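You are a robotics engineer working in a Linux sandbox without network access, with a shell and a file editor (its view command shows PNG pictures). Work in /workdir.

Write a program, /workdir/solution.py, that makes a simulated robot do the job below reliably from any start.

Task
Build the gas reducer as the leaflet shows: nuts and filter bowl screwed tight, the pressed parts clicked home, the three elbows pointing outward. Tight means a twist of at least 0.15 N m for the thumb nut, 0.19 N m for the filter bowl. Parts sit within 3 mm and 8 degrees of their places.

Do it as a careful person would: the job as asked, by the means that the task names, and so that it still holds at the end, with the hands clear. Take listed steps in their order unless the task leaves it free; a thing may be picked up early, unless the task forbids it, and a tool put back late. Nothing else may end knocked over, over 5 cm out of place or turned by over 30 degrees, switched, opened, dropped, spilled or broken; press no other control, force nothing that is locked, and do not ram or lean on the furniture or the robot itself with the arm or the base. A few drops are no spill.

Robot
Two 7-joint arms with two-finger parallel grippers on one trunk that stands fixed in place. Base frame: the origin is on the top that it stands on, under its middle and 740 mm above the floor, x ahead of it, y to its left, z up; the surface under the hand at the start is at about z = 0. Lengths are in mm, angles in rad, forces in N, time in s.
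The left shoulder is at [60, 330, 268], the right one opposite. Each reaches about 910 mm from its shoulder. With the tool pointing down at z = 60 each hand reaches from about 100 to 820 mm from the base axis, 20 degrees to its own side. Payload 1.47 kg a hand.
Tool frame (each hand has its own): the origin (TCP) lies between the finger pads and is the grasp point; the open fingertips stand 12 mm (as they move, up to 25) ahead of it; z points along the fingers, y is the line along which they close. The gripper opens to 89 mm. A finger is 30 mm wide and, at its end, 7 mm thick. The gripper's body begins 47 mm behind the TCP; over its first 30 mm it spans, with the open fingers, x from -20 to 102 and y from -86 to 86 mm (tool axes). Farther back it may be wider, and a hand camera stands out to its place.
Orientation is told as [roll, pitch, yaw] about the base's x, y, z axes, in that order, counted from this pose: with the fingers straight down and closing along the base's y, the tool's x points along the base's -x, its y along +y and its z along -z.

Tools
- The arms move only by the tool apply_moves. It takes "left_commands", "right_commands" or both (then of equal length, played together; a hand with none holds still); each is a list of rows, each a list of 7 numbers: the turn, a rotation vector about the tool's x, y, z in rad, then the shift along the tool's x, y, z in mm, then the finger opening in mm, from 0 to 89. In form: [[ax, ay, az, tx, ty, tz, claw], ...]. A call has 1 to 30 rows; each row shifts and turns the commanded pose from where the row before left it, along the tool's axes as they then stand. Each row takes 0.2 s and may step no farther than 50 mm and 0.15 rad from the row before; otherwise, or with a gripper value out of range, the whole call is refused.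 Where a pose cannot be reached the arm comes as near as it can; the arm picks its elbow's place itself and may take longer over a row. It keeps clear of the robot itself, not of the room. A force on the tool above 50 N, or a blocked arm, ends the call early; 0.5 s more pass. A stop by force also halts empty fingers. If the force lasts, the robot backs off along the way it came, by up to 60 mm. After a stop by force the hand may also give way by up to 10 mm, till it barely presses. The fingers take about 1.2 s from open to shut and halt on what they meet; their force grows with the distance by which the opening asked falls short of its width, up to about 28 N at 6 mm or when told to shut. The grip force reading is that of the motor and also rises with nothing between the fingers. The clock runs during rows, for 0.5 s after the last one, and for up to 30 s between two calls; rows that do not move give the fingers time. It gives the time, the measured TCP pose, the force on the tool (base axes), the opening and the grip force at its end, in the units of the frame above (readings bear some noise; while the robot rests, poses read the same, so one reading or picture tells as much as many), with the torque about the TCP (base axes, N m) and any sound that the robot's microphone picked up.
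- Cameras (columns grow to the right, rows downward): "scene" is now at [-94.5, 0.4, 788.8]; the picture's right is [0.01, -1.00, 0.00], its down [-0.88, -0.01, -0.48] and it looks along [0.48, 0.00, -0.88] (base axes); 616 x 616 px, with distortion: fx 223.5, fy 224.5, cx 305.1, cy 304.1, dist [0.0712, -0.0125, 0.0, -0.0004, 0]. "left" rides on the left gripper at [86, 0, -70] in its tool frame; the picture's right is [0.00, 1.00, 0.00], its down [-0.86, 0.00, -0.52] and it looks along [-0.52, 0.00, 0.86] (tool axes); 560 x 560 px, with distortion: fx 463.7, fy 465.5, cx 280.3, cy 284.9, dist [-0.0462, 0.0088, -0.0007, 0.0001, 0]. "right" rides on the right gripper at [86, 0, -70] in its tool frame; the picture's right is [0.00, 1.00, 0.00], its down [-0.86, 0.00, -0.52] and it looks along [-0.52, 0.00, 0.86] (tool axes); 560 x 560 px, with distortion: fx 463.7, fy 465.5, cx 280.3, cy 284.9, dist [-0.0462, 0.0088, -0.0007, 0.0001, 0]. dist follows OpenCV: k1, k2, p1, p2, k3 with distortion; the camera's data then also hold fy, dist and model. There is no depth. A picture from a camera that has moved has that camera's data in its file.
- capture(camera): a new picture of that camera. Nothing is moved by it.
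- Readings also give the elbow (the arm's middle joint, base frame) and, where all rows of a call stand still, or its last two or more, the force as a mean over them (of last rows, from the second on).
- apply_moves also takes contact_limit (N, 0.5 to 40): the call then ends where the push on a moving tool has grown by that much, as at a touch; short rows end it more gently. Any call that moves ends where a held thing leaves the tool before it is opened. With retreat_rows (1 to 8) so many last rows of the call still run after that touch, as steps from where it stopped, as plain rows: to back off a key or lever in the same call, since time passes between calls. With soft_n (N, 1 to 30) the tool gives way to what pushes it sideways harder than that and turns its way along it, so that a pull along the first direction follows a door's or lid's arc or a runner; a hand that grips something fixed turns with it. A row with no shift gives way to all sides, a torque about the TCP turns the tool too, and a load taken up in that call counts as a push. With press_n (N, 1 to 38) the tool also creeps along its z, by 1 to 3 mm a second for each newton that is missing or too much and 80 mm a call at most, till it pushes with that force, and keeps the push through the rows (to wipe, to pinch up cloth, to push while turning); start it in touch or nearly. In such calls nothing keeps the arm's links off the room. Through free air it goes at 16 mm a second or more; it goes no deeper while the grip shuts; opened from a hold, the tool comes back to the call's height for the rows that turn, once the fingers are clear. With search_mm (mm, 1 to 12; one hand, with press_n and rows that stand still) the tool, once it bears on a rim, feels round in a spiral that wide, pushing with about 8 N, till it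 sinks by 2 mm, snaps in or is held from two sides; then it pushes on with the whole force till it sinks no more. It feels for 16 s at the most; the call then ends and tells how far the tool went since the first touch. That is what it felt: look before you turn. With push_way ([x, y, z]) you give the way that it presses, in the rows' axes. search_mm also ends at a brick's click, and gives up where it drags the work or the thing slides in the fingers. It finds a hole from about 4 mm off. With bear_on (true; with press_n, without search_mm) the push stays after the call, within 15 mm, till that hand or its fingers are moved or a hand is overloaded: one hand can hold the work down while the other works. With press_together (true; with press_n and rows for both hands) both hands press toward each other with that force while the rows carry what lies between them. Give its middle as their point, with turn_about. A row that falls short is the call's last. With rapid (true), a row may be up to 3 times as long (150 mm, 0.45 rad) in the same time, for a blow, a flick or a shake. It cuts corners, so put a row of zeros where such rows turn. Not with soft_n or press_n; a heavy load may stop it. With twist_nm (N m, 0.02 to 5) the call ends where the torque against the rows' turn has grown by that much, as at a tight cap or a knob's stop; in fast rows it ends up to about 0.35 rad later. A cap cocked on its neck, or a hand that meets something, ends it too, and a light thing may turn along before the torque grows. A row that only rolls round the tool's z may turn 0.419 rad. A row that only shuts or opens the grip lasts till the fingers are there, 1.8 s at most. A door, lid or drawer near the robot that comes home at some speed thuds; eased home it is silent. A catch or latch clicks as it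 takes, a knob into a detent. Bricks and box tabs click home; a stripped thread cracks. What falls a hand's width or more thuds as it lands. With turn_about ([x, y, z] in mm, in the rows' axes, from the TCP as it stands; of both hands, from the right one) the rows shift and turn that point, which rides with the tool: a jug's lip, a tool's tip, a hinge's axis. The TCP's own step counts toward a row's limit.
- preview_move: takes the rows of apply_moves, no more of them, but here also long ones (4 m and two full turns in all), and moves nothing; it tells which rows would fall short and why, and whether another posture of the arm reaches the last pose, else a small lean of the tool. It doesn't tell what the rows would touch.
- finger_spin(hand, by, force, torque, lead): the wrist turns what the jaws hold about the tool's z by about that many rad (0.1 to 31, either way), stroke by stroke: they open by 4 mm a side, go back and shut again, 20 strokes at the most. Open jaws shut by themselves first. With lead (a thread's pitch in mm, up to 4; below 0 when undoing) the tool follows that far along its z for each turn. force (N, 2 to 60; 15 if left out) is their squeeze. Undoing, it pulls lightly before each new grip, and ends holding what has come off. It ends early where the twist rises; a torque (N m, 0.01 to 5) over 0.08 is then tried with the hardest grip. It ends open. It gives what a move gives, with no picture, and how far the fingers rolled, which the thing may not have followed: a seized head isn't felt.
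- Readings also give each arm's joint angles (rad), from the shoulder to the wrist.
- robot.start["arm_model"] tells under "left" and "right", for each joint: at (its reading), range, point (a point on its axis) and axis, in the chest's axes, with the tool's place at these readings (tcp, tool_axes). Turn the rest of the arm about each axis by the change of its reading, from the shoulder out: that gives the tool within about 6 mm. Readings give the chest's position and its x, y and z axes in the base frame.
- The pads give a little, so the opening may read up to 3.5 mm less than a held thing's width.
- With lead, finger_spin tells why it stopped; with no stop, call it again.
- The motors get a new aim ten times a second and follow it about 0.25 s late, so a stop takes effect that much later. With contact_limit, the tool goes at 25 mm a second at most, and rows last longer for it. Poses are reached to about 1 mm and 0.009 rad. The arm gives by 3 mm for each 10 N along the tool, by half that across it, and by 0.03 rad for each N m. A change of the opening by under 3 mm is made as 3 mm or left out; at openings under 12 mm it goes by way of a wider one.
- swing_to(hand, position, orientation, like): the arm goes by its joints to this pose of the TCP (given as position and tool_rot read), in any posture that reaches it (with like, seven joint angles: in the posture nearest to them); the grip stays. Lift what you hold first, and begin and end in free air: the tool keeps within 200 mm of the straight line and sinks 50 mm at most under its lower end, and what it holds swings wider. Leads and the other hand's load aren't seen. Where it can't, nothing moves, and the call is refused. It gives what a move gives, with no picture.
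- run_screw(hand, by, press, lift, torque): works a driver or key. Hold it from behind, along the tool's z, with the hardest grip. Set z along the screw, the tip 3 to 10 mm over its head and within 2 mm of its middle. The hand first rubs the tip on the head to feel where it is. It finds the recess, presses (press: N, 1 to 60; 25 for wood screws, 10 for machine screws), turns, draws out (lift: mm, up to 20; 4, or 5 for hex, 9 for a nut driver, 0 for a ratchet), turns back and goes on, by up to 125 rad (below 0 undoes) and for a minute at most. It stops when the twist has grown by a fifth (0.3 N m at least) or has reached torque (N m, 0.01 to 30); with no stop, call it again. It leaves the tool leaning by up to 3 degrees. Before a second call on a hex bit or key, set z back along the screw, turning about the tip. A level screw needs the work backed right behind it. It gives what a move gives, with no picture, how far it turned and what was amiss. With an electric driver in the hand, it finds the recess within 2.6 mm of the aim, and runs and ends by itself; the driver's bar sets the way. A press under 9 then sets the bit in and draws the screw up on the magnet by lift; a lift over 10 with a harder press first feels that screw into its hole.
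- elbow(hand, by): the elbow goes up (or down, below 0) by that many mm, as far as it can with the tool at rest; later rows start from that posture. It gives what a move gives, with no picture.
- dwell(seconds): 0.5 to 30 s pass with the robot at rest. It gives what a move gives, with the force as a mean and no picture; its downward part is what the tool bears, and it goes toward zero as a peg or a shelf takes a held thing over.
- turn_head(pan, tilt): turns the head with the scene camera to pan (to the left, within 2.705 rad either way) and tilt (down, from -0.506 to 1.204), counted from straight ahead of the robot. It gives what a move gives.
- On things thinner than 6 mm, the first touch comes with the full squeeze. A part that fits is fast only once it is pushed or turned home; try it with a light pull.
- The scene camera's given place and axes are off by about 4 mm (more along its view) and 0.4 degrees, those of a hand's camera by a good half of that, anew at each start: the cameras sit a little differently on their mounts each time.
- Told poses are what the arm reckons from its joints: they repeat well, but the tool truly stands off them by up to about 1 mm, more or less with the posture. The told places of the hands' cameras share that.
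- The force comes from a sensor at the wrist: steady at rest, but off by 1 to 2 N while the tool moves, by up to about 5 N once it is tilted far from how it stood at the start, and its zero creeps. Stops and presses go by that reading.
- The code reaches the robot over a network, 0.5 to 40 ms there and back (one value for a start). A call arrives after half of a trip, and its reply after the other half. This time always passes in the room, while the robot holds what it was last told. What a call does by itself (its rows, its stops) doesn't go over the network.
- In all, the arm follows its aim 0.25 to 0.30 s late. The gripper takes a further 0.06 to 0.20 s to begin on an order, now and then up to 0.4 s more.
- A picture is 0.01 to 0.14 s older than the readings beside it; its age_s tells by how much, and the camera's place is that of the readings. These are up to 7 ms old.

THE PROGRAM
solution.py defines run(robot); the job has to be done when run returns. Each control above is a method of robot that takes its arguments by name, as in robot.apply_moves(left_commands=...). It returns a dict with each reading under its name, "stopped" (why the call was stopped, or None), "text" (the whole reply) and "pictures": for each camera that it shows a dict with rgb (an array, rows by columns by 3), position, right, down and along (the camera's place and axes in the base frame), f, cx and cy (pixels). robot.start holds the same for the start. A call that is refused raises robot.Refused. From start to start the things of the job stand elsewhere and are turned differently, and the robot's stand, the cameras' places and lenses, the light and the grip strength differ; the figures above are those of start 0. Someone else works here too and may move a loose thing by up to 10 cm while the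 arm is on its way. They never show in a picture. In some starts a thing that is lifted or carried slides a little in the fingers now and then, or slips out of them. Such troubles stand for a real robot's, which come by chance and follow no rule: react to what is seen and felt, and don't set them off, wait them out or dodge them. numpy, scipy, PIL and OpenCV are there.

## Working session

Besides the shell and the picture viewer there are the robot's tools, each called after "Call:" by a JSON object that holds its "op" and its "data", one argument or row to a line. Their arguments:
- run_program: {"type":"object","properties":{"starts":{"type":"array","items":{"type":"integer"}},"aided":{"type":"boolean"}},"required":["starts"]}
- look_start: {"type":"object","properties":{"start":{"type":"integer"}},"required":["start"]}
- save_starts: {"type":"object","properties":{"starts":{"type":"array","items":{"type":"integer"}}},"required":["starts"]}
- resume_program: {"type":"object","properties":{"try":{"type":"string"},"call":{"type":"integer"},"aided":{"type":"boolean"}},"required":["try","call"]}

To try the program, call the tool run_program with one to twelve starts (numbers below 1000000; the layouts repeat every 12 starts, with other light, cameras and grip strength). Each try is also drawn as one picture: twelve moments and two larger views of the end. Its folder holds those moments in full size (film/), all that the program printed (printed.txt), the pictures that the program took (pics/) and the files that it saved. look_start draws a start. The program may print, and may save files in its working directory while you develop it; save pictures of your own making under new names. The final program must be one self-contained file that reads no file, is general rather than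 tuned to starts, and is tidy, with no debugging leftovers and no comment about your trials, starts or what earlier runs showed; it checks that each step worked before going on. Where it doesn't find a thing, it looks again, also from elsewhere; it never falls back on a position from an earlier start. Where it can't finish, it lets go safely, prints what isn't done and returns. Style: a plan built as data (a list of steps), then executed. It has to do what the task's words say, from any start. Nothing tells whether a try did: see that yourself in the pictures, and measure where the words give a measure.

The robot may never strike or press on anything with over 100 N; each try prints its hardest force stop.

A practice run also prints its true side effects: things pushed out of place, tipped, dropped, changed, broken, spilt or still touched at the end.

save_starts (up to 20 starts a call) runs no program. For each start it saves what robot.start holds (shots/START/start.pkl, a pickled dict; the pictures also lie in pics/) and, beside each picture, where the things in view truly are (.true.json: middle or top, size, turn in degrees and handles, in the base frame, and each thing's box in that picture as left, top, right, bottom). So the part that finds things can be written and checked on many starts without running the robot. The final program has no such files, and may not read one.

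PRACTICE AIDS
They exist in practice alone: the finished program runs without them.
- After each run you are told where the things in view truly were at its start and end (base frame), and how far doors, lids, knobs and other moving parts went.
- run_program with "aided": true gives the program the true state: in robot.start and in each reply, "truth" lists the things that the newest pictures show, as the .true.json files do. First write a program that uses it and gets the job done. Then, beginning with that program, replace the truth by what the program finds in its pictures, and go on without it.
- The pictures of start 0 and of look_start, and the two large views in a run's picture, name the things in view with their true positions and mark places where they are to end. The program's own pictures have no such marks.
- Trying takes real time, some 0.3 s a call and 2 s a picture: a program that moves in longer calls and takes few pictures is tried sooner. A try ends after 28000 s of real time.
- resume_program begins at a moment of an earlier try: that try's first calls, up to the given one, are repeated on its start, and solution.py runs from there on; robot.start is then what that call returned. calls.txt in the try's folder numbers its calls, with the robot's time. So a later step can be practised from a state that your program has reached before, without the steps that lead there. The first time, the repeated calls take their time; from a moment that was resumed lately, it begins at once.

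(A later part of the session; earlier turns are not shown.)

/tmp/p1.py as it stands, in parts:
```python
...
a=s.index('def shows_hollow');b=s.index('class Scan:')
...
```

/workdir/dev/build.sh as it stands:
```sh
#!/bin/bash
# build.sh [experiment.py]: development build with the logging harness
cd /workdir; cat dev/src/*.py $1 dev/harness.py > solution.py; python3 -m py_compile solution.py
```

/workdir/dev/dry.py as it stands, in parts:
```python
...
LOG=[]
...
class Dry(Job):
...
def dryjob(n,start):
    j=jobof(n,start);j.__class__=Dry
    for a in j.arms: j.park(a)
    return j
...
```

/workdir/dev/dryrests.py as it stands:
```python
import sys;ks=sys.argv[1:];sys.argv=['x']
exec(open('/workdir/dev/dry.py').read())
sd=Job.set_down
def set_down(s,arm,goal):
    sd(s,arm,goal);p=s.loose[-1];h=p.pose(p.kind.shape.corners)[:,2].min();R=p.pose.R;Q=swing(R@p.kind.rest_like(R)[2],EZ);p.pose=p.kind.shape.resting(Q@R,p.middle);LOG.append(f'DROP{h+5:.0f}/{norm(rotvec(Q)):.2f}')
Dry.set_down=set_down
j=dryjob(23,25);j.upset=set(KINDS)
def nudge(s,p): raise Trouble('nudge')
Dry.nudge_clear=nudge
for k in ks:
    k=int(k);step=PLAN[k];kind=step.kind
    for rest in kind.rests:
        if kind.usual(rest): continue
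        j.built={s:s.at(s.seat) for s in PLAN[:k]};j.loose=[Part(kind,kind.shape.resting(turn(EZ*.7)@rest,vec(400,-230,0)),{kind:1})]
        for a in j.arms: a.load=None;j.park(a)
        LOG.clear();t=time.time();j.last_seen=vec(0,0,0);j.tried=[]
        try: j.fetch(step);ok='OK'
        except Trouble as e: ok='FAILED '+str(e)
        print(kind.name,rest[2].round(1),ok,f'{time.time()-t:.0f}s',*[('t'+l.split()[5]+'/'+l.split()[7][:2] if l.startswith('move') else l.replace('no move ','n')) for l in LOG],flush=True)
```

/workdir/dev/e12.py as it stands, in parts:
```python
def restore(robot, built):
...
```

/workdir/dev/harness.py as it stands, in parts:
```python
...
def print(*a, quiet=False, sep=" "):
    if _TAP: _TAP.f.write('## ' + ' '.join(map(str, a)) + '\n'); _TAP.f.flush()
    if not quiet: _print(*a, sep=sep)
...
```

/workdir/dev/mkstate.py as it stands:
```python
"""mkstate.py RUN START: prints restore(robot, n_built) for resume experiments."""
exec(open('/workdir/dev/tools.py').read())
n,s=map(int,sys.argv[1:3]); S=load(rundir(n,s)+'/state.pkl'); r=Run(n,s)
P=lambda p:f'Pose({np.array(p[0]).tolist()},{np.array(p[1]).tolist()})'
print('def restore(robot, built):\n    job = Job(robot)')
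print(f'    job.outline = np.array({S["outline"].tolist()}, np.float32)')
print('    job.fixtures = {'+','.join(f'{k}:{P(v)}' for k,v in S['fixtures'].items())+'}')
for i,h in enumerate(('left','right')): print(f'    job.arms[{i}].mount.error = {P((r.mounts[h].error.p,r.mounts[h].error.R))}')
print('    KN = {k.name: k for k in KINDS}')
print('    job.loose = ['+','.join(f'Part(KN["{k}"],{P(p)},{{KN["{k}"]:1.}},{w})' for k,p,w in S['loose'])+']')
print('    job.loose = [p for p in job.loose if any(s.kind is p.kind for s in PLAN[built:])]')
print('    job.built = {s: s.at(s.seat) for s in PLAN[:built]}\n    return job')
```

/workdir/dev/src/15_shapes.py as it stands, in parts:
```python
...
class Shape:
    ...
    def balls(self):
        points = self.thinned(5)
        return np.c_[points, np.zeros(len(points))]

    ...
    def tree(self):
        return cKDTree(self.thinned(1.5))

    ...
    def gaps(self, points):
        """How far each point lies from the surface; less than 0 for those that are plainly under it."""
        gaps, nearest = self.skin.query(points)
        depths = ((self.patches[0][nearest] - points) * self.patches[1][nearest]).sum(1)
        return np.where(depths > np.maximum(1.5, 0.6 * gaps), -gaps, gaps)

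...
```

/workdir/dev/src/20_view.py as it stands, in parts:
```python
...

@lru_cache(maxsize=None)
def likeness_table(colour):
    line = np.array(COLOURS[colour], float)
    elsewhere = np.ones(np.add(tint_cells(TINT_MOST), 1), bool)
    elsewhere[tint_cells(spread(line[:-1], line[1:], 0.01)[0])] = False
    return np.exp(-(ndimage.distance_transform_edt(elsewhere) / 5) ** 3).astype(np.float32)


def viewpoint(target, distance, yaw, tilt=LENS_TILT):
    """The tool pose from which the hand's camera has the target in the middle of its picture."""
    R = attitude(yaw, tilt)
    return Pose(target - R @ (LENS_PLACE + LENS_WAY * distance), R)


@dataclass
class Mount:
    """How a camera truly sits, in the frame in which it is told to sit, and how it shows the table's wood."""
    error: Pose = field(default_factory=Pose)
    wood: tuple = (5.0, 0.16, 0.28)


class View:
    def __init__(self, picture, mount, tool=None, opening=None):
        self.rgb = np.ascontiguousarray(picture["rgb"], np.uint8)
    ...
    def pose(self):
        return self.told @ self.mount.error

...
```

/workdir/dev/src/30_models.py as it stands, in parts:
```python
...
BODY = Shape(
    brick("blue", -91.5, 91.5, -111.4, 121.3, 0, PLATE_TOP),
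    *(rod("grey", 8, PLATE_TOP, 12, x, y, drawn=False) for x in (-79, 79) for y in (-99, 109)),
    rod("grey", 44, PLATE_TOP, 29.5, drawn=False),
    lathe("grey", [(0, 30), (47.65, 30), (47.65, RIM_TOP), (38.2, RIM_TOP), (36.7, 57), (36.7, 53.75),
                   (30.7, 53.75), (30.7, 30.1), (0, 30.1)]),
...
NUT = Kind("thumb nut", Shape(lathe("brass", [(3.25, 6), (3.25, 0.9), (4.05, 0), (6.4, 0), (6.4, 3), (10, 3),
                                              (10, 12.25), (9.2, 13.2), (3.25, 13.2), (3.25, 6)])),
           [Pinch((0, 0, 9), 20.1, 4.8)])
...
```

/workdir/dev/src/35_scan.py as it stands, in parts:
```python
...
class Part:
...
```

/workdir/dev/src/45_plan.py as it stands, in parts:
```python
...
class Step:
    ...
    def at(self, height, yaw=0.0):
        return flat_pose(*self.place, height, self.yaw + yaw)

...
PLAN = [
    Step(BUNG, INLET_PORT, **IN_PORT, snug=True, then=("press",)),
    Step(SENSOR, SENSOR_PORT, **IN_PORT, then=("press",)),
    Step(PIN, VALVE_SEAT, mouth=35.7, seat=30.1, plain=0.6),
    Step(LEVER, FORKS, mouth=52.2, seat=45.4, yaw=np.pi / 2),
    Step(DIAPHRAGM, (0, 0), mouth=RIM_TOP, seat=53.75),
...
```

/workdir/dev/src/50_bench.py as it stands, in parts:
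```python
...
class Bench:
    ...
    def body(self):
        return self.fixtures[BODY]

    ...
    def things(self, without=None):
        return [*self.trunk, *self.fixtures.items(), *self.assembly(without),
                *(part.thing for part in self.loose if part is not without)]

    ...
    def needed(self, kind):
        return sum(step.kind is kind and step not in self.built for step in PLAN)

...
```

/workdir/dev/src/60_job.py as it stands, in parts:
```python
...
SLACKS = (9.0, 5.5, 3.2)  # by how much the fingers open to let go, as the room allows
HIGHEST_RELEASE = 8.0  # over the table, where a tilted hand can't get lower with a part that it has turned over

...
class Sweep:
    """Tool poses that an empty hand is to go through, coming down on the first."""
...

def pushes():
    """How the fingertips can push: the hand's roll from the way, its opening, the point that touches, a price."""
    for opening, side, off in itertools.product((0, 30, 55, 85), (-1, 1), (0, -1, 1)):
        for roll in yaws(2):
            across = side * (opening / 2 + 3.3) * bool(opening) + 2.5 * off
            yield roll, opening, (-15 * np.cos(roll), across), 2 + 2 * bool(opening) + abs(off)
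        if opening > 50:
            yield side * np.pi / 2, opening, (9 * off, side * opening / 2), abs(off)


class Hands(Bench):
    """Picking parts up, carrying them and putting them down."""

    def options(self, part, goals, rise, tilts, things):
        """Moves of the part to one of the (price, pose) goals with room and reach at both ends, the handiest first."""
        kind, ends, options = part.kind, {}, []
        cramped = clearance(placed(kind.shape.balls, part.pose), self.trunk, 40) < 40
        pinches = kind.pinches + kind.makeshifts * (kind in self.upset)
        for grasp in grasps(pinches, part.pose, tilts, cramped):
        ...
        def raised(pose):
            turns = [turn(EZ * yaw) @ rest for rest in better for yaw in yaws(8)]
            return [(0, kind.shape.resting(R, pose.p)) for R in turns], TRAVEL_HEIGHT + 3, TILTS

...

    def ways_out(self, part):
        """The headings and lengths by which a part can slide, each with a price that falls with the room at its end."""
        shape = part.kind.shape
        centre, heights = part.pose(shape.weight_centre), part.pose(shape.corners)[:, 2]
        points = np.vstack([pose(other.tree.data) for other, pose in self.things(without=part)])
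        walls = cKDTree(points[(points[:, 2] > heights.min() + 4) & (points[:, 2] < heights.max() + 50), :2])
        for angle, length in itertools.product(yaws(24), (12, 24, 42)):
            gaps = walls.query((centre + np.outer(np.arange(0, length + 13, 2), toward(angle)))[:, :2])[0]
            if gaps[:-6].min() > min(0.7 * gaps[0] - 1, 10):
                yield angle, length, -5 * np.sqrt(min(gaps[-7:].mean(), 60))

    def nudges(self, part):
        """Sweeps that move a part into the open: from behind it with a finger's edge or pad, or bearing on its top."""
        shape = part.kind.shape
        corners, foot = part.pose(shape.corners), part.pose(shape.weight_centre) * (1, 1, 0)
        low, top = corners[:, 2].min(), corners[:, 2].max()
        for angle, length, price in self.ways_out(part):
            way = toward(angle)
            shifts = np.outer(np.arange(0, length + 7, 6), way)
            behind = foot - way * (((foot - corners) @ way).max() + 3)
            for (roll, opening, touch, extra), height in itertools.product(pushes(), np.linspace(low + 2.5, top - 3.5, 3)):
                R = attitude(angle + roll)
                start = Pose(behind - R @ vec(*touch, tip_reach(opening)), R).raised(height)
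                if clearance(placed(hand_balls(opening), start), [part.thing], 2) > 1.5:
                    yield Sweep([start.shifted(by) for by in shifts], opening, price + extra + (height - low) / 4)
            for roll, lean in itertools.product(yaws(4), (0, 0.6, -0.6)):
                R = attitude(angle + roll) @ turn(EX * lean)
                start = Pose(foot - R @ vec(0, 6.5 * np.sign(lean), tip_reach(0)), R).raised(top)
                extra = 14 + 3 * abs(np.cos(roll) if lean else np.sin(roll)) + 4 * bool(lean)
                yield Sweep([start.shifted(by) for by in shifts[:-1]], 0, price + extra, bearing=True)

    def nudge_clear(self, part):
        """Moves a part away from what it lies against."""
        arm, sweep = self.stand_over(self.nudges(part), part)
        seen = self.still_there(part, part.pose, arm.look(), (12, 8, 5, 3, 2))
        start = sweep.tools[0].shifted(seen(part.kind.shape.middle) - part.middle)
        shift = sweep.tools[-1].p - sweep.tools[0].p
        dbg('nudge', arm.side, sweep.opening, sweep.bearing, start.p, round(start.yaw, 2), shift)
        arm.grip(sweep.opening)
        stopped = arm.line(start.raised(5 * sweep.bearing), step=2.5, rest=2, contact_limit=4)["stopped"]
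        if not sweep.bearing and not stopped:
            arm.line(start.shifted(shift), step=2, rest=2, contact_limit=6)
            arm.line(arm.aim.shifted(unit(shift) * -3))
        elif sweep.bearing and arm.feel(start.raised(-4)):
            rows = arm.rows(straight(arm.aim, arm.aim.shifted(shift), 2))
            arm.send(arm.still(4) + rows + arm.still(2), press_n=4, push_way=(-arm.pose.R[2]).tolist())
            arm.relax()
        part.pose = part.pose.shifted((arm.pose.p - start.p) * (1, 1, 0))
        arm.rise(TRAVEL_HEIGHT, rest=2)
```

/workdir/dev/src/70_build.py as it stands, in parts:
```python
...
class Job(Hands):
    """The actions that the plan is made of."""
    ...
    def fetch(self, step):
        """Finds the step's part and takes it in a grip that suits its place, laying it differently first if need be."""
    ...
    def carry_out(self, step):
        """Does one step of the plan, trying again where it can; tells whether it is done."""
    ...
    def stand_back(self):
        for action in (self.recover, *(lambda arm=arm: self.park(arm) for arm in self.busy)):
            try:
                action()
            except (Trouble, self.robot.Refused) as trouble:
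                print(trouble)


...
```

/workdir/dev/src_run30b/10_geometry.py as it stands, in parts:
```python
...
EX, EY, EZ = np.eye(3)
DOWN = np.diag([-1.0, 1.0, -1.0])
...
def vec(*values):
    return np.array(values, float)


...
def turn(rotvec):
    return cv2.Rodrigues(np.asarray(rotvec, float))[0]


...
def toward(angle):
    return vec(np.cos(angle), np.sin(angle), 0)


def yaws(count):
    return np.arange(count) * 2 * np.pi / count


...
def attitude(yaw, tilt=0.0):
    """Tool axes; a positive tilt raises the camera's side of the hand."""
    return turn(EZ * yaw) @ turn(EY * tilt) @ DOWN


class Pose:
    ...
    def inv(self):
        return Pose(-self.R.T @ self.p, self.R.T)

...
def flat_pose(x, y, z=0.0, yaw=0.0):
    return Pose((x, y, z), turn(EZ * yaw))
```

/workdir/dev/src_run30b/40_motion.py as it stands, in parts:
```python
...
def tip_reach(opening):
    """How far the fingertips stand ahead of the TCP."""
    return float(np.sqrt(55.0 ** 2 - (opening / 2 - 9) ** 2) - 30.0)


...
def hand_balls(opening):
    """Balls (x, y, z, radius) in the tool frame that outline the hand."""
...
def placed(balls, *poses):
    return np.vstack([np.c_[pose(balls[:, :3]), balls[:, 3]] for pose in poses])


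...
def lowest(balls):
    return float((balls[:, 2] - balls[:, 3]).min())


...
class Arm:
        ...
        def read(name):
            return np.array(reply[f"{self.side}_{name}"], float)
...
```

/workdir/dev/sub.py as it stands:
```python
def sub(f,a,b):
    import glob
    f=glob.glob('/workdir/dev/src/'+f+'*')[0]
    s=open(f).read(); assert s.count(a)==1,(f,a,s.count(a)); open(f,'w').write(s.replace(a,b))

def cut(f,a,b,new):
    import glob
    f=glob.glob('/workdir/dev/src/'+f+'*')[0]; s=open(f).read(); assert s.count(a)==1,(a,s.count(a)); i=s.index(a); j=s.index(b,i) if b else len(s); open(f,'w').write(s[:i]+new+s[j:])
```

```bash
cd /workdir && cat > dev/drytight.py <<'E'
import sys;ks=sys.argv[1:];sys.argv=['x']
exec(open('/workdir/dev/dryrests.py').read().split('j=dryjob')[0].replace('ks=sys.argv[1:];',''))
def dbg(*a):
    if a[0] in('move','no move','nudge'): LOG.append(' '.join(map(str,a)))
nc=Job.nudge_clear
def nudge(s,p):
    t=time.time();nc(s,p);sh=p.kind.shape
    for _ in range(60):
        pts=p.pose.raised(-1)(sh.balls[:,:3])
        if pts[:,2].min()<0 or (BODY.gaps(s.body.inv(pts-EZ*1.5))<0).mean()>.06: break
        p.pose=p.pose.raised(-1)
    LOG.append(f'-> {s.body.inv(p.middle).round()} {time.time()-t:.0f}s\n     ')
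Dry.nudge_clear=nudge
X=turn(EY*np.pi/2)
CASES={'gap':(31,0,8,X,(53.5,14,39)),'gap0':(31,0,8,X,(54.5,0,39)),'wb':(31,3,9,np.eye(3),(-26,-58,35.6)),'wbd':(31,9,11,DOWN,(-8,-61,35.6)),
 'well':(31,9,3,turn(EZ*1.2)@turn(EX*1.2),(1,2,41)),'spring':(31,5,5,turn(EZ*.25)@X,(75,59,18.5)),'corner':(31,0,8,np.eye(3),(60,42,13)),'corner2':(31,0,8,X,(-55,24,16.4)),
 'pinwell':(31,0,2,X,(19,8,36)),'pinwell2':(31,0,2,np.eye(3),(-22,4,37.2)),'fb':(31,0,8,turn(EZ*1.57)@X,(0,56,39)),'fb2':(31,0,8,np.eye(3),(29,60,13)),'cap':(31,0,12,np.eye(3),(-8,-59,35.6)),'mag':(31,0,14,np.eye(3),(0,57.5,34)),
 'oncover':(31,0,8,turn(EY*.35),(35,12,74))}
for c in ks or CASES:
    n,s,k,R,p=CASES[c];j=dryjob(n,s);step=PLAN[k];kind=step.kind;j.upset={kind}
    j.built={d:d.at(d.seat) for d in PLAN[:k]};j.loose=[q for q in j.loose if j.needed(q.kind) and q.kind is not kind]+[Part(kind,j.body@Pose(vec(*p)-R@kind.shape.middle,R),{kind:1})]
    LOG.clear();t=time.time();j.last_seen=vec(0,0,0);j.tried=[];j.seek=lambda k,n:[q for q in j.loose if q.kind is k][0]
    try: j.fetch(step);ok='OK'
    except Trouble as e: ok='FAILED '+str(e)
    print(c,kind.name,ok,f'{time.time()-t:.0f}s',*[('t'+l.split()[5]+'/'+l.split()[7][:2] if l.startswith('move') else l.replace('no move ','n')) for l in LOG],flush=True)
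E
export OMP_NUM_THREADS=1 OPENBLAS_NUM_THREADS=1; timeout 570 python3 dev/drytight.py gap gap0 wb wbd well spring corner > /tmp/d1 2>&1 & timeout 570 python3 dev/drytight.py corner2 pinwell pinwell2 fb fb2 cap mag oncover > /tmp/d2 2>&1; wait; cat /tmp/d1 /tmp/d2
```

```text
gap thumb nut FAILED the thumb nut cannot be reached from above 21s n0 n0 n0 n0 n0
gap0 thumb nut FAILED the thumb nut cannot be reached from above 22s n0 n0 n0 n0 n0
wb thumb nut FAILED no grip was found for the thumb nut 149s n0 n0 n0 DRAG nudge left 30 False [290.68  20.85  56.75] -3.14 [18.  0.  0.] -> [-11. -58.  36.] 12s
      n0 n0 n0 DRAG nudge right 85 False [305.68  -6.65  45.7 ] -3.14 [18.  0.  0.] -> [  4. -58.  36.] 9s
      n0 n0 n0 DRAG nudge right 30 False [376.8   20.85  63.95] -3.14 [-18.   0.   0.] -> [-11. -58.  36.] 15s
      n0 n0 n0 DRAG nudge right 30 False [305.68  20.85  56.75] 0.0 [18.  0.  0.] -> [  4. -58.  36.] 9s
      n0 n0 n0 DRAG nudge left 85 False [376.8   -6.65  52.9 ] -3.14 [-18.   0.   0.] -> [-11. -58.  36.] 14s
      n0 n0 n0 DRAG nudge left 85 False [305.68  -6.65  45.7 ] 0.0 [18.  0.  0.] -> [  4. -58.  36.] 9s
      n0 n0 n0 DRAG nudge left 30 False [376.8   20.85  63.95] -0.0 [-18.   0.   0.] -> [-11. -58.  36.] 14s
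     
wbd thumb nut FAILED the thumb nut cannot be reached from above 127s n0 n0 n0 n0 n0 DRAG nudge left 30 False [314.59  16.03  56.45] -2.88 [17.39  4.66  0.  ] -> [  7. -57.  36.] 7s
      n0 n0 n0 n0 n0 DRAG nudge left 85 False [380.15  -5.86  49.  ] -3.14 [-18.   0.   0.] -> [ -8. -57.  36.] 15s
      n0 n0 n0 n0 n0 DRAG nudge right 85 False [321.84  -9.06  49.  ] -2.88 [17.39  4.66  0.  ] -> [  6. -53.  36.] 14s
      n0 n0 n0 n0 n0
well valve lever FAILED no grip was found for the valve lever 186s n0 n0 n0 n0 n0 DRAG nudge left 0 True [345.21  99.2   78.59] -2.88 [11.59  3.11  0.  ] -> [ 1.  2. 41.] 8s
      n0 n0 n0 n0 n0 DRAG nudge left 0 True [345.21  99.2   78.59] 1.57 [  0. -12.   0.] -> [ 1.  2. 41.] 8s
      n0 n0 n0 n0 n0 DRAG nudge right 0 True [345.21  99.2   78.59] -3.4 [-11.59   3.11   0.  ] -> [ 1.  2. 41.] 8s
      n0 n0 n0 n0 n0 DRAG nudge right 0 True [345.21  99.2   78.59] -1.57 [  0. -12.   0.] -> [ 1.  2. 41.] 8s
      n0 n0 n0 n0 n0 DRAG nudge right 0 True [345.21  99.2   78.59] -0.26 [-11.59   3.11   0.  ] -> [ 1.  2. 41.] 8s
      n0 n0 n0 n0 n0 DRAG nudge left 0 True [345.21  99.2   78.59] -1.57 [  0. -12.   0.] -> [ 1.  2. 41.] 8s
      n0 n0 n0 n0 n0 DRAG nudge left 0 True [345.21  99.2   78.59] 0.26 [11.59  3.11  0.  ] -> [ 1.  2. 41.] 8s
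     
spring main spring OK 24s n0 t0.0/32 DROP-0/0.00 t0.95/38
corner thumb nut FAILED the thumb nut cannot be reached from above 33s n0 n0 n0
corner2 thumb nut FAILED the thumb nut cannot be reached from above 27s n0 n0 n0 n0 n0
pinwell valve pin FAILED the valve pin cannot be reached from above 17s n0 n0 n0 n0 n0
pinwell2 valve pin FAILED the valve pin cannot be reached from above 12s n0 n0 n0
fb thumb nut OK 82s n0 n0 n0 n0 n0 DRAG nudge left 55 False [356.2   68.06  67.54] -4.45 [46.36 12.42  0.  ] -> [43. 68. 16.] 19s
      n0 n0 n0 n0 n0 DRAG nudge left 85 False [416.49  74.89  36.36] -4.45 [17.39  4.66  0.  ] -> [58. 71. 16.] 30s
      n0 t1.08/34 DROP1/0.30 t0.0/34
fb2 thumb nut FAILED the thumb nut cannot be reached from above 29s n0 n0 n0
cap adjuster cap OK 21s n0 n0 n0 DRAG nudge right 85 False [ 365.93 -107.99   52.5 ] -3.14 [-48.   0.   0.] -> [-53. -59.  14.] 11s
      t0.0/28
mag ring magnet FAILED the ring magnet cannot be reached from above 115s n0 n0 n0 DRAG nudge left 85 False [360.26 110.85  47.3 ] -2.88 [-17.39  -4.66   0.  ] -> [-14.  54.  34.] 21s
      n0 n0 n0 DRAG nudge right 55 False [338.78  96.02  57.48] -2.62 [-15.59  -9.     0.  ] -> [-28.  46.  34.] 24s
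      n0 n0 n0
oncover thumb nut OK 0s t0.0/28
```

```bash
cd /workdir && cat > /tmp/ed.py <<'E'
exec(open('/workdir/dev/sub.py').read())
cut('60','def pushes():','class Hands(Bench):','''@lru_cache(maxsize=None)
def fingertips():
    """Sweeps along x that begin with a fingertip at the origin and nothing lower, and the hand's balls for each."""
    sweeps = []
    for yaw, tilt, lean, opening, side, x in itertools.product(yaws(12), (0, 0.5, -0.5, 0.9), (0, 0.2, -0.2, 0.5, -0.5),
                                                               (0, 40, 80), (-1, 1), (0, -11.8, 11.8)):
        R = attitude(yaw, tilt) @ turn(EX * lean)
        tool = Pose(-R @ vec(x, side * (opening / 2 + 3.3), tip_reach(opening) - 3.2), R)
        if lowest(placed(hand_balls(opening), tool)) > -4:
            sweeps.append(Sweep([tool], opening, 4 * abs(tilt) + 6 * abs(lean) + abs(x) / 8 - 2 * side * np.sin(yaw)))
    sweeps.sort(key=lambda sweep: sweep.price)
    return sweeps, np.array([placed(hand_balls(sweep.opening), *sweep.tools) for sweep in sweeps])


def roomy(hands, picks, frame, tree, gap):
    """Those picked rows of balls that, set in the frame, keep the gap from the tree's points."""
    for radius in np.unique(hands[0, :, 3]):
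        centres = frame(hands[picks][:, hands[0, :, 3] == radius, :3])
        picks = picks[np.isinf(tree.query(centres, distance_upper_bound=radius + gap)[0]).all(1)]
    return picks


''')
cut('60','    def ways_out(self, part):','    def nudge_clear(','''    def nudges(self, part):
        """Sweeps of a fingertip that move a part into the open, from behind it or bearing on its top."""
        skin, foot = part.pose(part.kind.shape.tree.data), part.pose(part.kind.shape.weight_centre) * (1, 1, 0)
        low, top, lengths = skin[:, 2].min(), skin[:, 2].max(), np.arange(0, 49, 4)
        points = np.vstack([pose(shape.tree.data) for shape, pose in self.things(without=part)])
        walls = cKDTree(points[(points[:, 2] > low + 4) & (points[:, 2] < top + 50), :2])
        around, itself, (sweeps, hands), ways = cKDTree(points), cKDTree(skin), fingertips(), []
        for angle in yaws(24):
            gaps = walls.query((foot + np.outer(lengths, toward(angle)))[:, :2])[0].clip(0, 60)
            ways.append((gaps[np.minimum.accumulate(gaps) > min(0.55 * gaps[0], 10)], angle))
        for gaps, angle in sorted(ways, key=lambda way: way[0].sum())[-8:]:
            frame = flat_pose(*foot, angle)
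            local = frame.inv(skin)
            starts = [(12, local[local[:, 2] > top - 1].mean(0) + 4 * EZ, True)]
            starts += [(abs(off) / 2 + (z - low) / 4, vec(local[local[:, 2] > z - 3, 0].min() - 6, off, z), False)
                       for off in (0, -4, 4) for z in (low + 6, top - 1)]
            for price, start, bearing in starts:
                frames = [frame @ Pose(start + EX * length) for length in lengths]
                picks = roomy(hands, np.arange(len(hands)), frames[0].raised(2 * bearing), itself, 1.5)
                for count, gap in enumerate(gaps, 1):
                    picks = roomy(hands, picks, frames[count - 1], around, 0.8)[:80]
                    for sweep in (sweeps[i] for i in picks[:12] if count in (4, 6, 9, 13)):
                        yield Sweep([there @ sweep.tools[0] for there in frames[:count]], sweep.opening,
                                    price + sweep.price - 7 * np.sqrt(gap), bearing)

''')
E
python3 /tmp/ed.py; sed -i 's/round(start.yaw, 2), shift)/round(start.yaw, 2), start.axis, shift)/' dev/src/60_job.py
python3 - <<'E'
s=open('/workdir/dev/drytight.py').read()
s=s.replace("Dry.nudge_clear=nudge","Dry.nudge_clear=nudge\nfl=Arm.feel\nArm.feel=lambda s,g:(fl(s,g),True)[1]")
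open('/workdir/dev/drytight.py','w').write(s)
E
export OMP_NUM_THREADS=1 OPENBLAS_NUM_THREADS=1; timeout 570 python3 dev/drytight.py gap gap0 wb wbd corner > /tmp/d1 2>&1 & timeout 570 python3 dev/drytight.py corner2 fb fb2 mag pinwell2 > /tmp/d2 2>&1; wait; cat /tmp/d1 /tmp/d2
```

```text
gap thumb nut OK 36s n0 n0 n0 n0 n0 DRAG nudge right 40 True [425.39  18.84  73.63] -1.83 [ 0.  0. -1.] [12.42 46.36  0.  ] -> [66. 60. 16.] 3s
      n0 n0 n0 t0.0/28 DROP-0/0.00 n0 t1.08/34 DROP1/0.30 t0.0/34
gap0 thumb nut OK 35s n0 n0 n0 n0 n0 DRAG nudge right 80 True [412.67 -43.82  65.18] -3.14 [ 0.  0. -1.] [48.  0.  0.] -> [102.  -0.  10.] 2s
      n0 n0 n0 t0.3/28 DROP0/0.00 n0 t1.08/34 DROP1/0.30 t0.0/34
wb thumb nut OK 16s n0 n0 n0 DRAG nudge left 80 False [322.38  71.76  75.07] -2.62 [ 0.28  0.57 -0.77] [-46.36 -12.42   0.  ] -> [-70. -69.  14.] 6s
      t0.0/34
wbd thumb nut OK 65s n0 n0 n0 n0 n0 DRAG nudge left 0 True [338.48  35.37  67.33] -2.88 [ 0.  0. -1.] [ 12.42 -46.36   0.  ] -> [   4. -107.   14.] 6s
      n0 n0 n0 n0 n0 DRAG nudge left 80 False [347.55 -43.18  31.71] -2.62 [ 0.  0. -1.] [ 41.57 -24.     0.  ] -> [  43. -130.    7.] 9s
      n0 n0 t1.08/28 DROP6/0.18 n0 t1.08/34 DROP1/0.30 t0.0/34
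corner thumb nut OK 14s n0 n0 n0 DRAG nudge left 80 True [417.1   84.79  35.69] -3.14 [ 0.  0. -1.] [41.57 24.    0.  ] -> [102.  66.   7.] 4s
      t0.0/34
corner2 thumb nut OK 38s n0 n0 n0 n0 n0 DRAG nudge left 80 True [291.12  68.07  42.58] -3.4 [ 0.  0. -1.] [-33.94  33.94   0.  ] -> [-89.  58.  15.] 4s
      n0 n0 n0 t0.0/28 DROP0/0.00 n0 t1.08/34 DROP1/0.30 t0.0/34
fb thumb nut OK 53s n0 n0 n0 n0 n0 DRAG nudge left 80 False [336.82  91.07  60.48] -2.36 [ 0.  0. -1.] [-46.36  12.42   0.  ] -> [-43.  68.  16.] 7s
      n0 n0 n0 n0 n0 DRAG nudge left 40 False [293.39  65.2   45.93] -4.45 [ 0.  0. -1.] [-46.36 -12.42   0.  ] -> [-87.  56.  16.] 10s
      n0 t-0.6/34 DROP7/0.30 t0.0/34
fb2 thumb nut OK 14s n0 n0 n0 DRAG nudge left 80 True [417.65  47.98  35.69] -2.09 [ 0.  0. -1.] [27.71 16.    0.  ] -> [57. 76. 13.] 4s
      t0.0/34
mag ring magnet OK 45s n0 n0 n0 DRAG nudge left 80 False [338.89  91.54  50.42] -2.36 [ 0.  0. -1.] [-11.59   3.11   0.  ] -> [-9. 60. 34.] 4s
      n0 n0 n0 DRAG nudge right 0 True [324.78  62.46  64.  ] -3.14 [ 0.  0. -1.] [-41.57  24.     0.  ] -> [-50.  84.  12.] 5s
      t0.0/28
pinwell2 valve pin FAILED no grip was found for the valve pin 89s n0 n0 n0 DRAG nudge left 80 True [323.6   48.17  60.47] -2.88 [ 0.  0. -1.] [ 3.11 11.59  0.  ] -> [-19.  16.  37.] 2s
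      n0 n0 n0 DRAG nudge left 80 True [338.32 -28.42  60.47] -3.14 [ 0.  0. -1.] [  0. -12.   0.] -> [-19.   4.  37.] 2s
      n0 n0 n0 DRAG nudge right 80 False [326.77 -26.32  64.12] -3.4 [-0.05 -0.19 -0.98] [ -3.11 -11.59   0.  ] -> [-21.  -5.  37.] 3s
      n0 n0 n0 DRAG nudge right 80 True [301.91  33.15  60.47] -2.36 [ 0.  0. -1.] [ 3.11 11.59  0.  ] -> [-18.   6.  37.] 2s
      n0 n0 n0 DRAG nudge right 80 False [331.41 -24.45  64.12] -0.26 [-0.05 -0.19 -0.98] [ -3.11 -11.59   0.  ] -> [-20.  -2.  37.] 3s
      n0 n0 n0 DRAG nudge left 80 True [307.2   36.83  64.63] 0.52 [ 0.42  0.24 -0.88] [ 0. 12.  0.] -> [-20.  10.  37.] 2s
      n0 n0 n0 DRAG nudge left 80 True [356.83 -22.52  60.47] 0.52 [ 0.  0. -1.] [  0. -12.   0.] -> [-20.  -2.  37.] 2s
     
```

```bash
cd /workdir && cat > /tmp/ed.py <<'E'
exec(open('/workdir/dev/sub.py').read())
sub('60','''            sweeps.append(Sweep([tool], opening, 4 * abs(tilt) + 6 * abs(lean) + abs(x) / 8 - 2 * side * np.sin(yaw)))
''','''            aslant = 4 * abs(tilt) + 6 * abs(lean) + 2 * abs(np.sin(2 * yaw))
            off_front = (abs(x * np.sin(yaw)) + x * np.cos(yaw)) / 8 - 2 * side * np.sin(yaw)
            sweeps.append(Sweep([tool], opening, aslant + off_front))
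''')
cut('60','''        around, itself, (sweeps''','''        for gaps, angle in sorted''','''        around, itself, (sweeps, hands) = cKDTree(points), cKDTree(skin), fingertips()
        core, ways = 0.7 * (skin[::7] - foot)[:, None, :2], []
        for angle in yaws(24):
            track = (foot + np.outer(lengths, toward(angle)))[:, :2]
            blocked = np.maximum.accumulate((walls.query(track + core)[0] < 1).mean(0))
            ways.append((walls.query(track[blocked <= blocked[0]])[0].clip(0, 60), angle))
''')
sub('60','''                    for sweep in (sweeps[i] for i in picks[:12] if count in (4, 6, 9, 13)):
                        yield Sweep([there @ sweep.tools[0] for there in frames[:count]], sweep.opening,
                                    price + sweep.price - 7 * np.sqrt(gap), bearing)
''','''                    for sweep in (sweeps[i] for i in picks[:20] if count in (4, 6, 9, 13)):
                        crosswise = 5 * bearing * abs(sweep.tools[0].R[0, 1])
                        yield Sweep([there @ sweep.tools[0] for there in frames[:count]], sweep.opening,
                                    price + sweep.price + crosswise - 7 * np.sqrt(gap), bearing)
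''')
E
python3 /tmp/ed.py; export OMP_NUM_THREADS=1 OPENBLAS_NUM_THREADS=1; timeout 570 python3 dev/drytight.py gap gap0 wb corner > /tmp/d1 2>&1 & timeout 570 python3 dev/drytight.py corner2 fb wbd > /tmp/d2 2>&1; wait; cat /tmp/d1 /tmp/d2; grep -n -E "INJECT|FAILED" runs/031_start0/log.txt; grep -B2 -A6 "INJECT thumb" runs/031_start0/log.txt | cut -c1-200 | head -12; sed -n 1,5p runs/031_start0/calls.txt; cat dev/e12.py | tail -20 | cut -c1-200
```

```text
gap thumb nut OK 39s n0 n0 n0 n0 n0 DRAG nudge right 80 True [359.82  25.28  73.54] -1.57 [-0.2   0.   -0.98] [ 0. 12.  0.] -> [54. 26. 38.] 2s
      n0 n0 n0 n0 n0 DRAG nudge left 80 True [368.23  57.35  64.18] -2.09 [ 0.  0. -1.] [24.   41.57  0.  ] -> [78. 68. 16.] 4s
      n0 t0.6/34 DROP7/0.30 t0.0/34
gap0 thumb nut OK 51s n0 n0 n0 n0 n0 DRAG nudge left 40 False [427.7  -25.84  68.93] 1.57 [ 0.  0. -1.] [ 0. 12.  0.] -> [55.  9. 38.] 2s
      n0 n0 n0 n0 n0 DRAG nudge right 40 False [427.7  -16.84  67.93] -1.57 [ 0.  0. -1.] [ 0. 20.  0.] -> [55. 26. 38.] 2s
      n0 n0 n0 n0 n0 DRAG nudge right 80 True [365.28  47.23  72.54] -1.83 [-0.19  0.05 -0.98] [12.42 46.36  0.  ] -> [67. 72. 16.] 3s
      n0 t0.6/34 DROP7/0.30 t0.0/34
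wb thumb nut OK 17s n0 n0 n0 DRAG nudge left 80 False [322.38  71.76  75.07] -2.62 [ 0.28  0.57 -0.77] [-46.36 -12.42   0.  ] -> [-70. -69.  14.] 7s
      t0.0/34
corner thumb nut OK 15s n0 n0 n0 DRAG nudge left 40 True [403.87  67.57  44.15] -2.62 [ 0.  0. -1.] [41.57 24.    0.  ] -> [102.  66.   7.] 6s
      t0.0/34
corner2 thumb nut OK 39s n0 n0 n0 n0 n0 DRAG nudge left 40 True [296.2   44.78  55.25] -3.93 [ 0.14  0.14 -0.98] [-33.94  33.94   0.  ] -> [-89.  58.  15.] 5s
      n0 n0 n0 t0.0/28 DROP-0/0.00 n0 t1.08/34 DROP1/0.30 t0.0/34
fb thumb nut OK 58s n0 n0 n0 n0 n0 DRAG nudge left 80 False [336.82  91.07  60.48] -2.36 [ 0.  0. -1.] [-46.36  12.42   0.  ] -> [-43.  68.  16.] 9s
      n0 n0 n0 n0 n0 DRAG nudge left 40 False [293.39  65.2   45.93] -4.45 [ 0.  0. -1.] [-46.36 -12.42   0.  ] -> [-87.  56.  16.] 14s
      n0 t-0.6/34 DROP7/0.30 t0.0/34
wbd thumb nut FAILED no grip was found for the thumb nut 158s n0 n0 n0 n0 n0 DRAG nudge left 40 False [309.74  15.25  62.17] -3.14 [ 0.  0. -1.] [12.  0.  0.] -> [  1. -61.  36.] 5s
      n0 n0 n0 n0 n0 DRAG nudge left 80 False [374.46  -4.75  47.51] -3.14 [ 0.  0. -1.] [-12.   0.   0.] -> [ -8. -61.  36.] 5s
      n0 n0 n0 n0 n0 DRAG nudge right 80 False [309.74  -4.75  53.71] -3.14 [ 0.  0. -1.] [12.  0.  0.] -> [  1. -61.  36.] 6s
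      n0 n0 n0 n0 n0 DRAG nudge right 40 False [374.46  15.25  55.97] -3.14 [ 0.  0. -1.] [-12.   0.   0.] -> [ -8. -61.  36.] 5s
      n0 n0 n0 n0 n0 DRAG nudge right 40 False [309.74  15.25  62.17] 0.0 [ 0.  0. -1.] [12.  0.  0.] -> [  1. -61.  36.] 5s
      n0 n0 n0 n0 n0 DRAG nudge right 80 False [374.46  -4.75  47.51] -0.0 [ 0.  0. -1.] [-12.   0.   0.] -> [ -8. -61.  36.] 5s
      n0 n0 n0 n0 n0 DRAG nudge left 80 False [309.74  -4.75  53.71] 0.0 [ 0.  0. -1.] [12.  0.  0.] -> [  1. -61.  36.] 5s
     
434:## INJECT spring seat bring 0 7 [ 44. 100. 134.]
571:## INJECT cover pick 4 4 [137. 302. 110.]
638:## INJECT thumb nut bring 6 7 [ 40.  39. 119.]
833:## FAILED thumb nut
1060:## FAILED thumb nut
1280:## FAILED thumb nut
1495:## FAILED thumb nut
1519:## INJECT adjuster cap bring 0 7 [ 59. -94. 155.]
1687:## INJECT ring magnet bring 0 5 [-12. 124. 118.]
1852:## INJECT gas elbow bring 17 34 [ -7. -96. 165.]
1953:## INJECT water elbow bring 6 42 [ 129. -234.  202.]
2064:## INJECT water elbow bring 14 25 [  31. -157.  146.]
425 tNone preview_move {'right':(8,[0.0,0.0,-0.01,128.24,-186.58,-7.31],12.100000000000001)} ->  every row is in reach
426 t795.6 apply_moves {'right':(10,[0.0,0.0,-0.01,128.31,-186.58,-24.01],24.6)} -> [385.1,38.6,119.2] [-0.007,0.001,-2.089] [0.7,0.3,0.5] [-0.06,0.13,-0.01] 24.9 0.0 q[0.3,0.2,0.5,2.1,-0.2,0.8,-0.1] 
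## INJECT thumb nut bring 6 7 [ 40.  39. 119.]
## thumb nut: slip over its place
427 t796.4 apply_moves {'right':(1,[0.0,0.0,0.0,0.0,-0.03,-4.43],24.6)} -> [384.9,38.4,123.5] [-0.007,0.001,-2.089] [0.5,0.3,0.7] [-0.06,0.1,0.0] 24.9 0.2 q[0.3,0.2,0.5,2.1,-0.1,0.8,-0.1] 
428 t798.0 apply_moves {'right':(3,[0.0,0.0,0.0,0.0,0.0,0.0],49.1)} -> [384.9,38.4,123.4] [-0.007,0.001,-2.089] [0.5,0.3,0.6] [-0.05,0.09,-0.01] 48.8 0.1 q[0.3,0.2,0.5,2.1,-0.1,0.8,-0.1] 
429 tNone capture {'camera':'right'} -> #91 
## body [345.22  -0.26   0.22] 0.0022 0.78 3733
## measure 1 [ 0.82  1.58 -0.91] [-0.02 -1.  ] yaw -0.0 0.28 526
1 0.1 s preview_move
2 6.6 s apply_moves
3 7.6 s apply_moves
4 9.3 s swing_to
5 9.4 s preview_move
def restore(robot, built):
    job = Job(robot)
    job.outline = np.array([[-75.0, -495.0], [745.0, -495.0], [745.0, 690.0], [-75.0, 690.0]], np.float32)
    job.fixtures = {BODY:Pose([345.34473048488417, 101.51319690480845, -1.2536980463405927],[[0.9999768880257103, -0.006798780362354682, 0.0], [0.006798780362354685, 0.9999768880257105, 0.0], [0.0, 0.
    job.arms[0].mount.error = Pose([-0.8500366026588051, -0.3291432420553994, 4.94996212473569],[[0.9999888144372928, 0.004681863772718239, -0.0006716784287554519], [-0.004680957880764019, 0.999988141
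    job.arms[1].mount.error = Pose([-0.03618022250865849, -0.9693019958123904, -0.4438925908994226],[[0.9999277148473888, 0.003343125910420558, 0.011549397786328793], [-0.003360039952029277, 0.9999933
    KN = {k.name: k for k in KINDS}
    job.loose = [Part(KN["diaphragm"],Pose([182.0367147986417, 463.9776816523675, 0.0],[[1.0, 0.0, 0.0], [0.0, 1.0, 0.0], [0.0, 0.0, 1.0]]),{KN["diaphragm"]:1.},True),Part(KN["filter element"],Pose([2
    job.loose = [p for p in job.loose if any(s.kind is p.kind for s in PLAN[built:])]
    job.built = {s: s.at(s.seat) for s in PLAN[:built]}
    return job
def run(robot):
    job = restore(robot, 18)
    print(job.carry_out(PLAN[18]))
    job.stand_back()
```

```bash
cd /workdir && sed -i 's/crosswise - 7 \* np.sqrt(gap), bearing)/crosswise - count - 8 * np.sqrt(gap), bearing)/; s/HIGHEST_RELEASE = 8.0/HIGHEST_RELEASE = 5.0/' dev/src/60_job.py; export OMP_NUM_THREADS=1 OPENBLAS_NUM_THREADS=1; timeout 570 python3 dev/drytight.py gap gap0 wbd > /tmp/d1 2>&1 & timeout 570 python3 dev/dryrests.py 16 3 > /tmp/d2 2>&1; wait; cat /tmp/d1 /tmp/d2
python3 dev/mkstate.py 31 0 > dev/e13.py; cat >> dev/e13.py <<'E'
def run(robot):
    job = restore(robot, 8); job.upset.add(NUT); job.loose = [p for p in job.loose if p.kind is not NUT]
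    print(job.carry_out(PLAN[8]))
    job.stand_back()
E
dev/build.sh dev/e13.py
```

```text
gap thumb nut OK 50s n0 n0 n0 n0 n0 DRAG nudge right 80 True [359.82  25.28  73.54] -1.57 [-0.2   0.   -0.98] [ 0. 12.  0.] -> [54. 26. 38.] 3s
      n0 n0 n0 n0 n0 DRAG nudge left 80 True [368.23  57.35  64.18] -2.09 [ 0.  0. -1.] [24.   41.57  0.  ] -> [78. 68. 16.] 4s
      n0 n0 n0 t0.0/34 DROP-0/0.00 n0 t1.08/34 DROP1/0.30 t0.0/34
gap0 thumb nut OK 65s n0 n0 n0 n0 n0 DRAG nudge left 40 False [427.7  -25.84  68.93] 1.57 [ 0.  0. -1.] [ 0. 12.  0.] -> [55.  9. 38.] 2s
      n0 n0 n0 n0 n0 DRAG nudge right 40 False [427.7  -16.84  67.93] -1.57 [ 0.  0. -1.] [ 0. 20.  0.] -> [55. 26. 38.] 2s
      n0 n0 n0 n0 n0 DRAG nudge right 80 True [365.28  47.23  72.54] -1.83 [-0.19  0.05 -0.98] [12.42 46.36  0.  ] -> [67. 72. 16.] 3s
      n0 n0 n0 t0.0/34 DROP-0/0.00 n0 t1.08/34 DROP1/0.30 t0.0/34
wbd thumb nut OK 107s n0 n0 n0 n0 n0 DRAG nudge left 40 False [309.74  15.25  62.17] -3.14 [ 0.  0. -1.] [12.  0.  0.] -> [  1. -61.  36.] 5s
      n0 n0 n0 n0 n0 DRAG nudge right 80 True [346.63  -4.75  58.5 ] -3.14 [ 0.  0. -1.] [  0. -48.   0.] -> [   1. -109.   14.] 5s
      n0 n0 n0 n0 n0 DRAG nudge right 80 False [318.89 -48.18  31.71] -3.14 [ 0.  0. -1.] [ 41.57 -24.     0.  ] -> [  40. -132.    7.] 12s
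      n0 n0 n0 t0.0/34 DROP-0/0.00 n0 n0 t1.08/34 DROP0/0.27 n0 t1.08/34 DROP1/0.30 t0.0/34
gas elbow [-0.2 -0.  -1. ] OK 24s n0 t1.08/53 DROP4/0.30 t0.95/53
gas elbow [1.  0.1 0. ] OK 3s t-0.6/32
gas elbow [ 0.7 -0.1 -0.7] OK 23s n0 t0.6/32 DROP0/0.15 t0.95/32
gas elbow [-1.  0.  0.] FAILED nudge 10s n0 n0
valve lever [ 0.  0. -1.] OK 20s n0 n0 t1.08/57 DROP0/0.30 n0 t1.08/57 DROP2/0.30 t0.45/24
valve lever [-0.2 -1.  -0. ] OK 8s n0 t1.08/57 DROP2/0.30 t0.0/24
valve lever [-0.2  1.  -0. ] OK 8s n0 t1.08/57 DROP2/0.30 t0.0/24
valve lever [ 0.8 -0.6  0. ] FAILED nudge 7s n0 n0 n0 n0
valve lever [0.8 0.6 0. ] FAILED nudge 8s n0 n0 n0 n0
valve lever [1. 0. 0.] OK 8s n0 t0.8/24 DROP1/0.30 t0.0/24
valve lever [-1.  0.  0.] FAILED nudge 9s n0 n0 n0 n0
```

Call:
{"op": "resume_program", "data": {
  "try": "031_start0",
  "call": 428,
  "aided": true
}}

```text
start 0: the program ran to its end; ended at 1194 s after 118 calls; force stops 0; side effects: none; picture: runs/032_start0/film.png
truly, at the start (base frame, mm): valve lever middle [279.0, 156.0, 4.0], turned 0.0 degrees; diaphragm middle [293.0, 343.0, 11.0], turned -23.0 degrees; main spring middle [122.0, 28.0, 15.0], turned 141.0 degrees; spring seat middle [405.0, 202.0, 7.0], turned 21.0 degrees; reducer cover middle [482.0, 302.0, 27.0], turned 124.0 degrees; filter element middle [466.0, -63.0, 13.0], turned -42.0 degrees; ring magnet middle [277.0, 230.0, 5.0], turned -80.0 degrees; thumb nut middle [482.0, -165.0, 7.0], turned -111.0 degrees; thumb nut middle [194.0, -399.0, 7.0], turned 75.0 degrees; thumb nut middle [147.0, -79.0, 7.0], turned -150.0 degrees; thumb nut middle [363.0, -329.0, 7.0], turned 129.0 degrees; adjuster cap middle [427.0, -161.0, 7.0], turned -120.0 degrees; filter bowl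 middle [202.0, 18.0, 19.0], turned 166.0 degrees; water elbow middle [475.0, -340.0, 9.0], turned 113.0 degrees; water elbow middle [378.0, -392.0, 9.0], turned 137.0 degrees; gas elbow middle [402.0, -248.0, 8.0], turned 23.0 degrees
truly, at the end (base frame, mm): reducer cover middle [345.0, 0.0, 86.0], turned -180.0 degrees; filter element middle [466.0, -63.0, 13.0], turned -42.0 degrees; ring magnet middle [277.0, 230.0, 5.0], turned -80.0 degrees; thumb nut middle [402.0, 9.0, 39.0], turned -57.0 degrees; thumb nut middle [194.0, -399.0, 7.0], turned 75.0 degrees; thumb nut middle [384.0, 39.0, 73.0], turned -175.0 degrees; thumb nut middle [363.0, -329.0, 7.0], turned 129.0 degrees; adjuster cap middle [427.0, -161.0, 7.0], turned -120.0 degrees; filter bowl middle [202.0, 18.0, 19.0], turned 166.0 degrees; water elbow middle [475.0, -340.0, 9.0], turned 113.0 degrees; water elbow middle [378.0, -392.0, 9.0], turned 137.0 degrees; gas elbow middle [402.0, -248.0, 8.0], turned 23.0 degrees; temperature sensor middle [417.0, -17.0, 50.0], turned -119.0 degrees; inlet bung middle [417.0, 18.0, 45.0], turned -72.0 degrees
True
real 380s, in calls 338s, pictures 24
```

```bash
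cd /workdir && grep -E "^##" runs/032_start0/log.txt | grep -v "## seen" | cut -c1-170 | head -60; grep -A7 "## nudge" runs/032_start0/log.txt | cut -c1-260 | head -30
```

```text
## ===== thumb nut
## fallen [400.  16.  40.] [398.15  14.09  40.43] [-1.   -0.05 -0.03] 0.76 0.123 0.46
## settled 0.76 0.75
## no move 0
## no move 0
## no move 0
## no move 0
## no move 0
## there [-0.36  0.77  0.  ] 0.81 0.48
## nudge right 80 True [379.56 -15.28  82.95] -0.64 [-0.76  0.36 -0.55] [  6.   -10.39   0.  ]
## fallen [404.   8.  36.] [402.2   10.59  39.26] [-1.    0.02 -0.02] 0.48 0.129 0.55
## fallen [408.  12.  48.] [404.79   9.29  50.45] [-1.    0.   -0.03] 0.48 0.162 0.3
## fallen [144. -84.   8.] [146.37 -78.93   6.05] [ 0.02 -0.01  1.  ] 0.82 0.213 0.87
## settled 0.82 0.78
## move left yaw 1.31 tilt 0.0 open 34.1 to [384.  38.  71.] yaw 1.31 tries 1 price 2.7 effort 0.0 sprawl 0.15 0.12
## there [0.55 0.4  0.  ] 0.87 0.88
## flip 0.8 0.45
## there [-0.31 -0.38  0.  ] 0.85 0.82
## between [146.75 -78.22   5.86] up [0. 0. 1.] off [-0.08  0.2   0.01]
## width -0.2
## hold [-0.29  0.12  0.5 ] [ 0.    0.06 -0.  ] 0.92
## hold [-0.72  0.1   0.91] [ 0.01 -0.18  0.  ] 0.93
## body [345.34   0.47  -0.09] -0.0004 0.8 2053
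## touch True [-0.1   0.02 -0.04]
## search [ 0.44 -0.18 -0.13] : it sank and bears again, or is held from two sides; the comm
## relaxed [ 0.34 -0.18 -0.13] [-0.5  0.8  0.6]
## body [345.51   0.31   0.24] -0.0002 0.85 2724
## measure 1 [ 0.27 -0.13  6.17] [ 0.21 -0.24] yaw -1.7 0.83 476
## body [345.55   0.56   0.42] 0.0002 0.85 2515
## spun [-0.64 -0.57  4.19] 17.977 None
## spun [-0.34 -0.67  0.29] 17.977 None
## spun [ 0.16  0.03 -0.61] 2.304 the twist at the wrist rose to the torque asked for
## spun [ 0.16 -0.37  0.49] 0.017 the twist at the wrist rose to the torque asked for
## body [345.42   0.47   0.19] 0.0002 0.83 2647
## measure 1 [-0.01 -0.22  0.7 ] [-0.08 -0.19] yaw -1.7 0.81 475
## True
## real 380s, in calls 338s, pictures 24
## nudge right 80 True [379.56 -15.28  82.95] -0.64 [-0.76  0.36 -0.55] [  6.   -10.39   0.  ]
29 t860.9 apply_moves {'right':(3,[0.0,0.0,0.0,0.0,0.0,0.0],80.0)} -> [380.4,-15.1,128.1] [-0.503,0.904,-1.051] [0.7,0.2,0.5] [-0.05,0.01,0.06] 79.6 0.1 q[0.4,0.6,0.0,1.8,0.7,1.6,-2.2] 
30 t865.3 apply_moves {'right':(19,[-0.0,-0.0,-0.0,-31.34,11.35,22.4],80.0),'contact_limit':4} -> [379.8,-14.5,88.6] [-0.492,0.901,-1.033] [0.4,0.1,0.3] [-0.03,0.01,0.04] 79.6 0.0 q[0.4,0.6,0.0,1.8,0.7,1.5,-2.2] 
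31 t867.5 apply_moves {'right':(9,[-0.0,0.0,0.01,-7.9,2.12,5.18],80.0),'contact_limit':3} -> [379.9,-15.2,82.5] [-0.497,0.894,-1.045] [0.5,-0.3,1.4] [0.0,0.0,0.03] 79.6 0.1 q[0.4,0.6,0.0,1.8,0.7,1.5,-2.2] stopped in row 9 (right hand): the force on the tool ch
32 t870.5 apply_moves {'right':(12,[0.0,0.0,0.0,-7.52,-4.48,-8.21],80.0),'press_n':4,'push_way':[-0.7795831723537042,0.29861336240921305,0.5505271448108608]} -> [387.2,-26.0,81.7] [-0.494,0.897,-1.047] [1.7,-0.4,2.9] [0.02,-0.04,0.01] 80.0 0.7 q[0.4,0.6,0.0,1.
33 t871.8 apply_moves {'right':(4,[0.0,0.0,0.0,0.6,-0.2,-0.75],80.0)} -> [386.4,-26.2,82.0] [-0.492,0.897,-1.045] [1.2,0.2,1.5] [-0.04,-0.01,0.06] 79.6 0.0 q[0.4,0.6,0.0,1.8,0.7,1.5,-2.2] 
34 t873.8 apply_moves {'right':(7,[0.0,0.0,0.0,48.45,-18.27,-34.1],80.0)} -> [386.6,-26.0,143.6] [-0.494,0.897,-1.047] [0.5,0.2,0.5] [-0.05,-0.01,0.05] 79.6 0.1 q[0.4,0.5,0.0,1.8,0.7,1.6,-2.2] 
35 tNone preview_move {'right':(5,[-0.31,-0.39,-0.11,115.61,50.43,-135.8],89.0)} ->  every row is in reach
```

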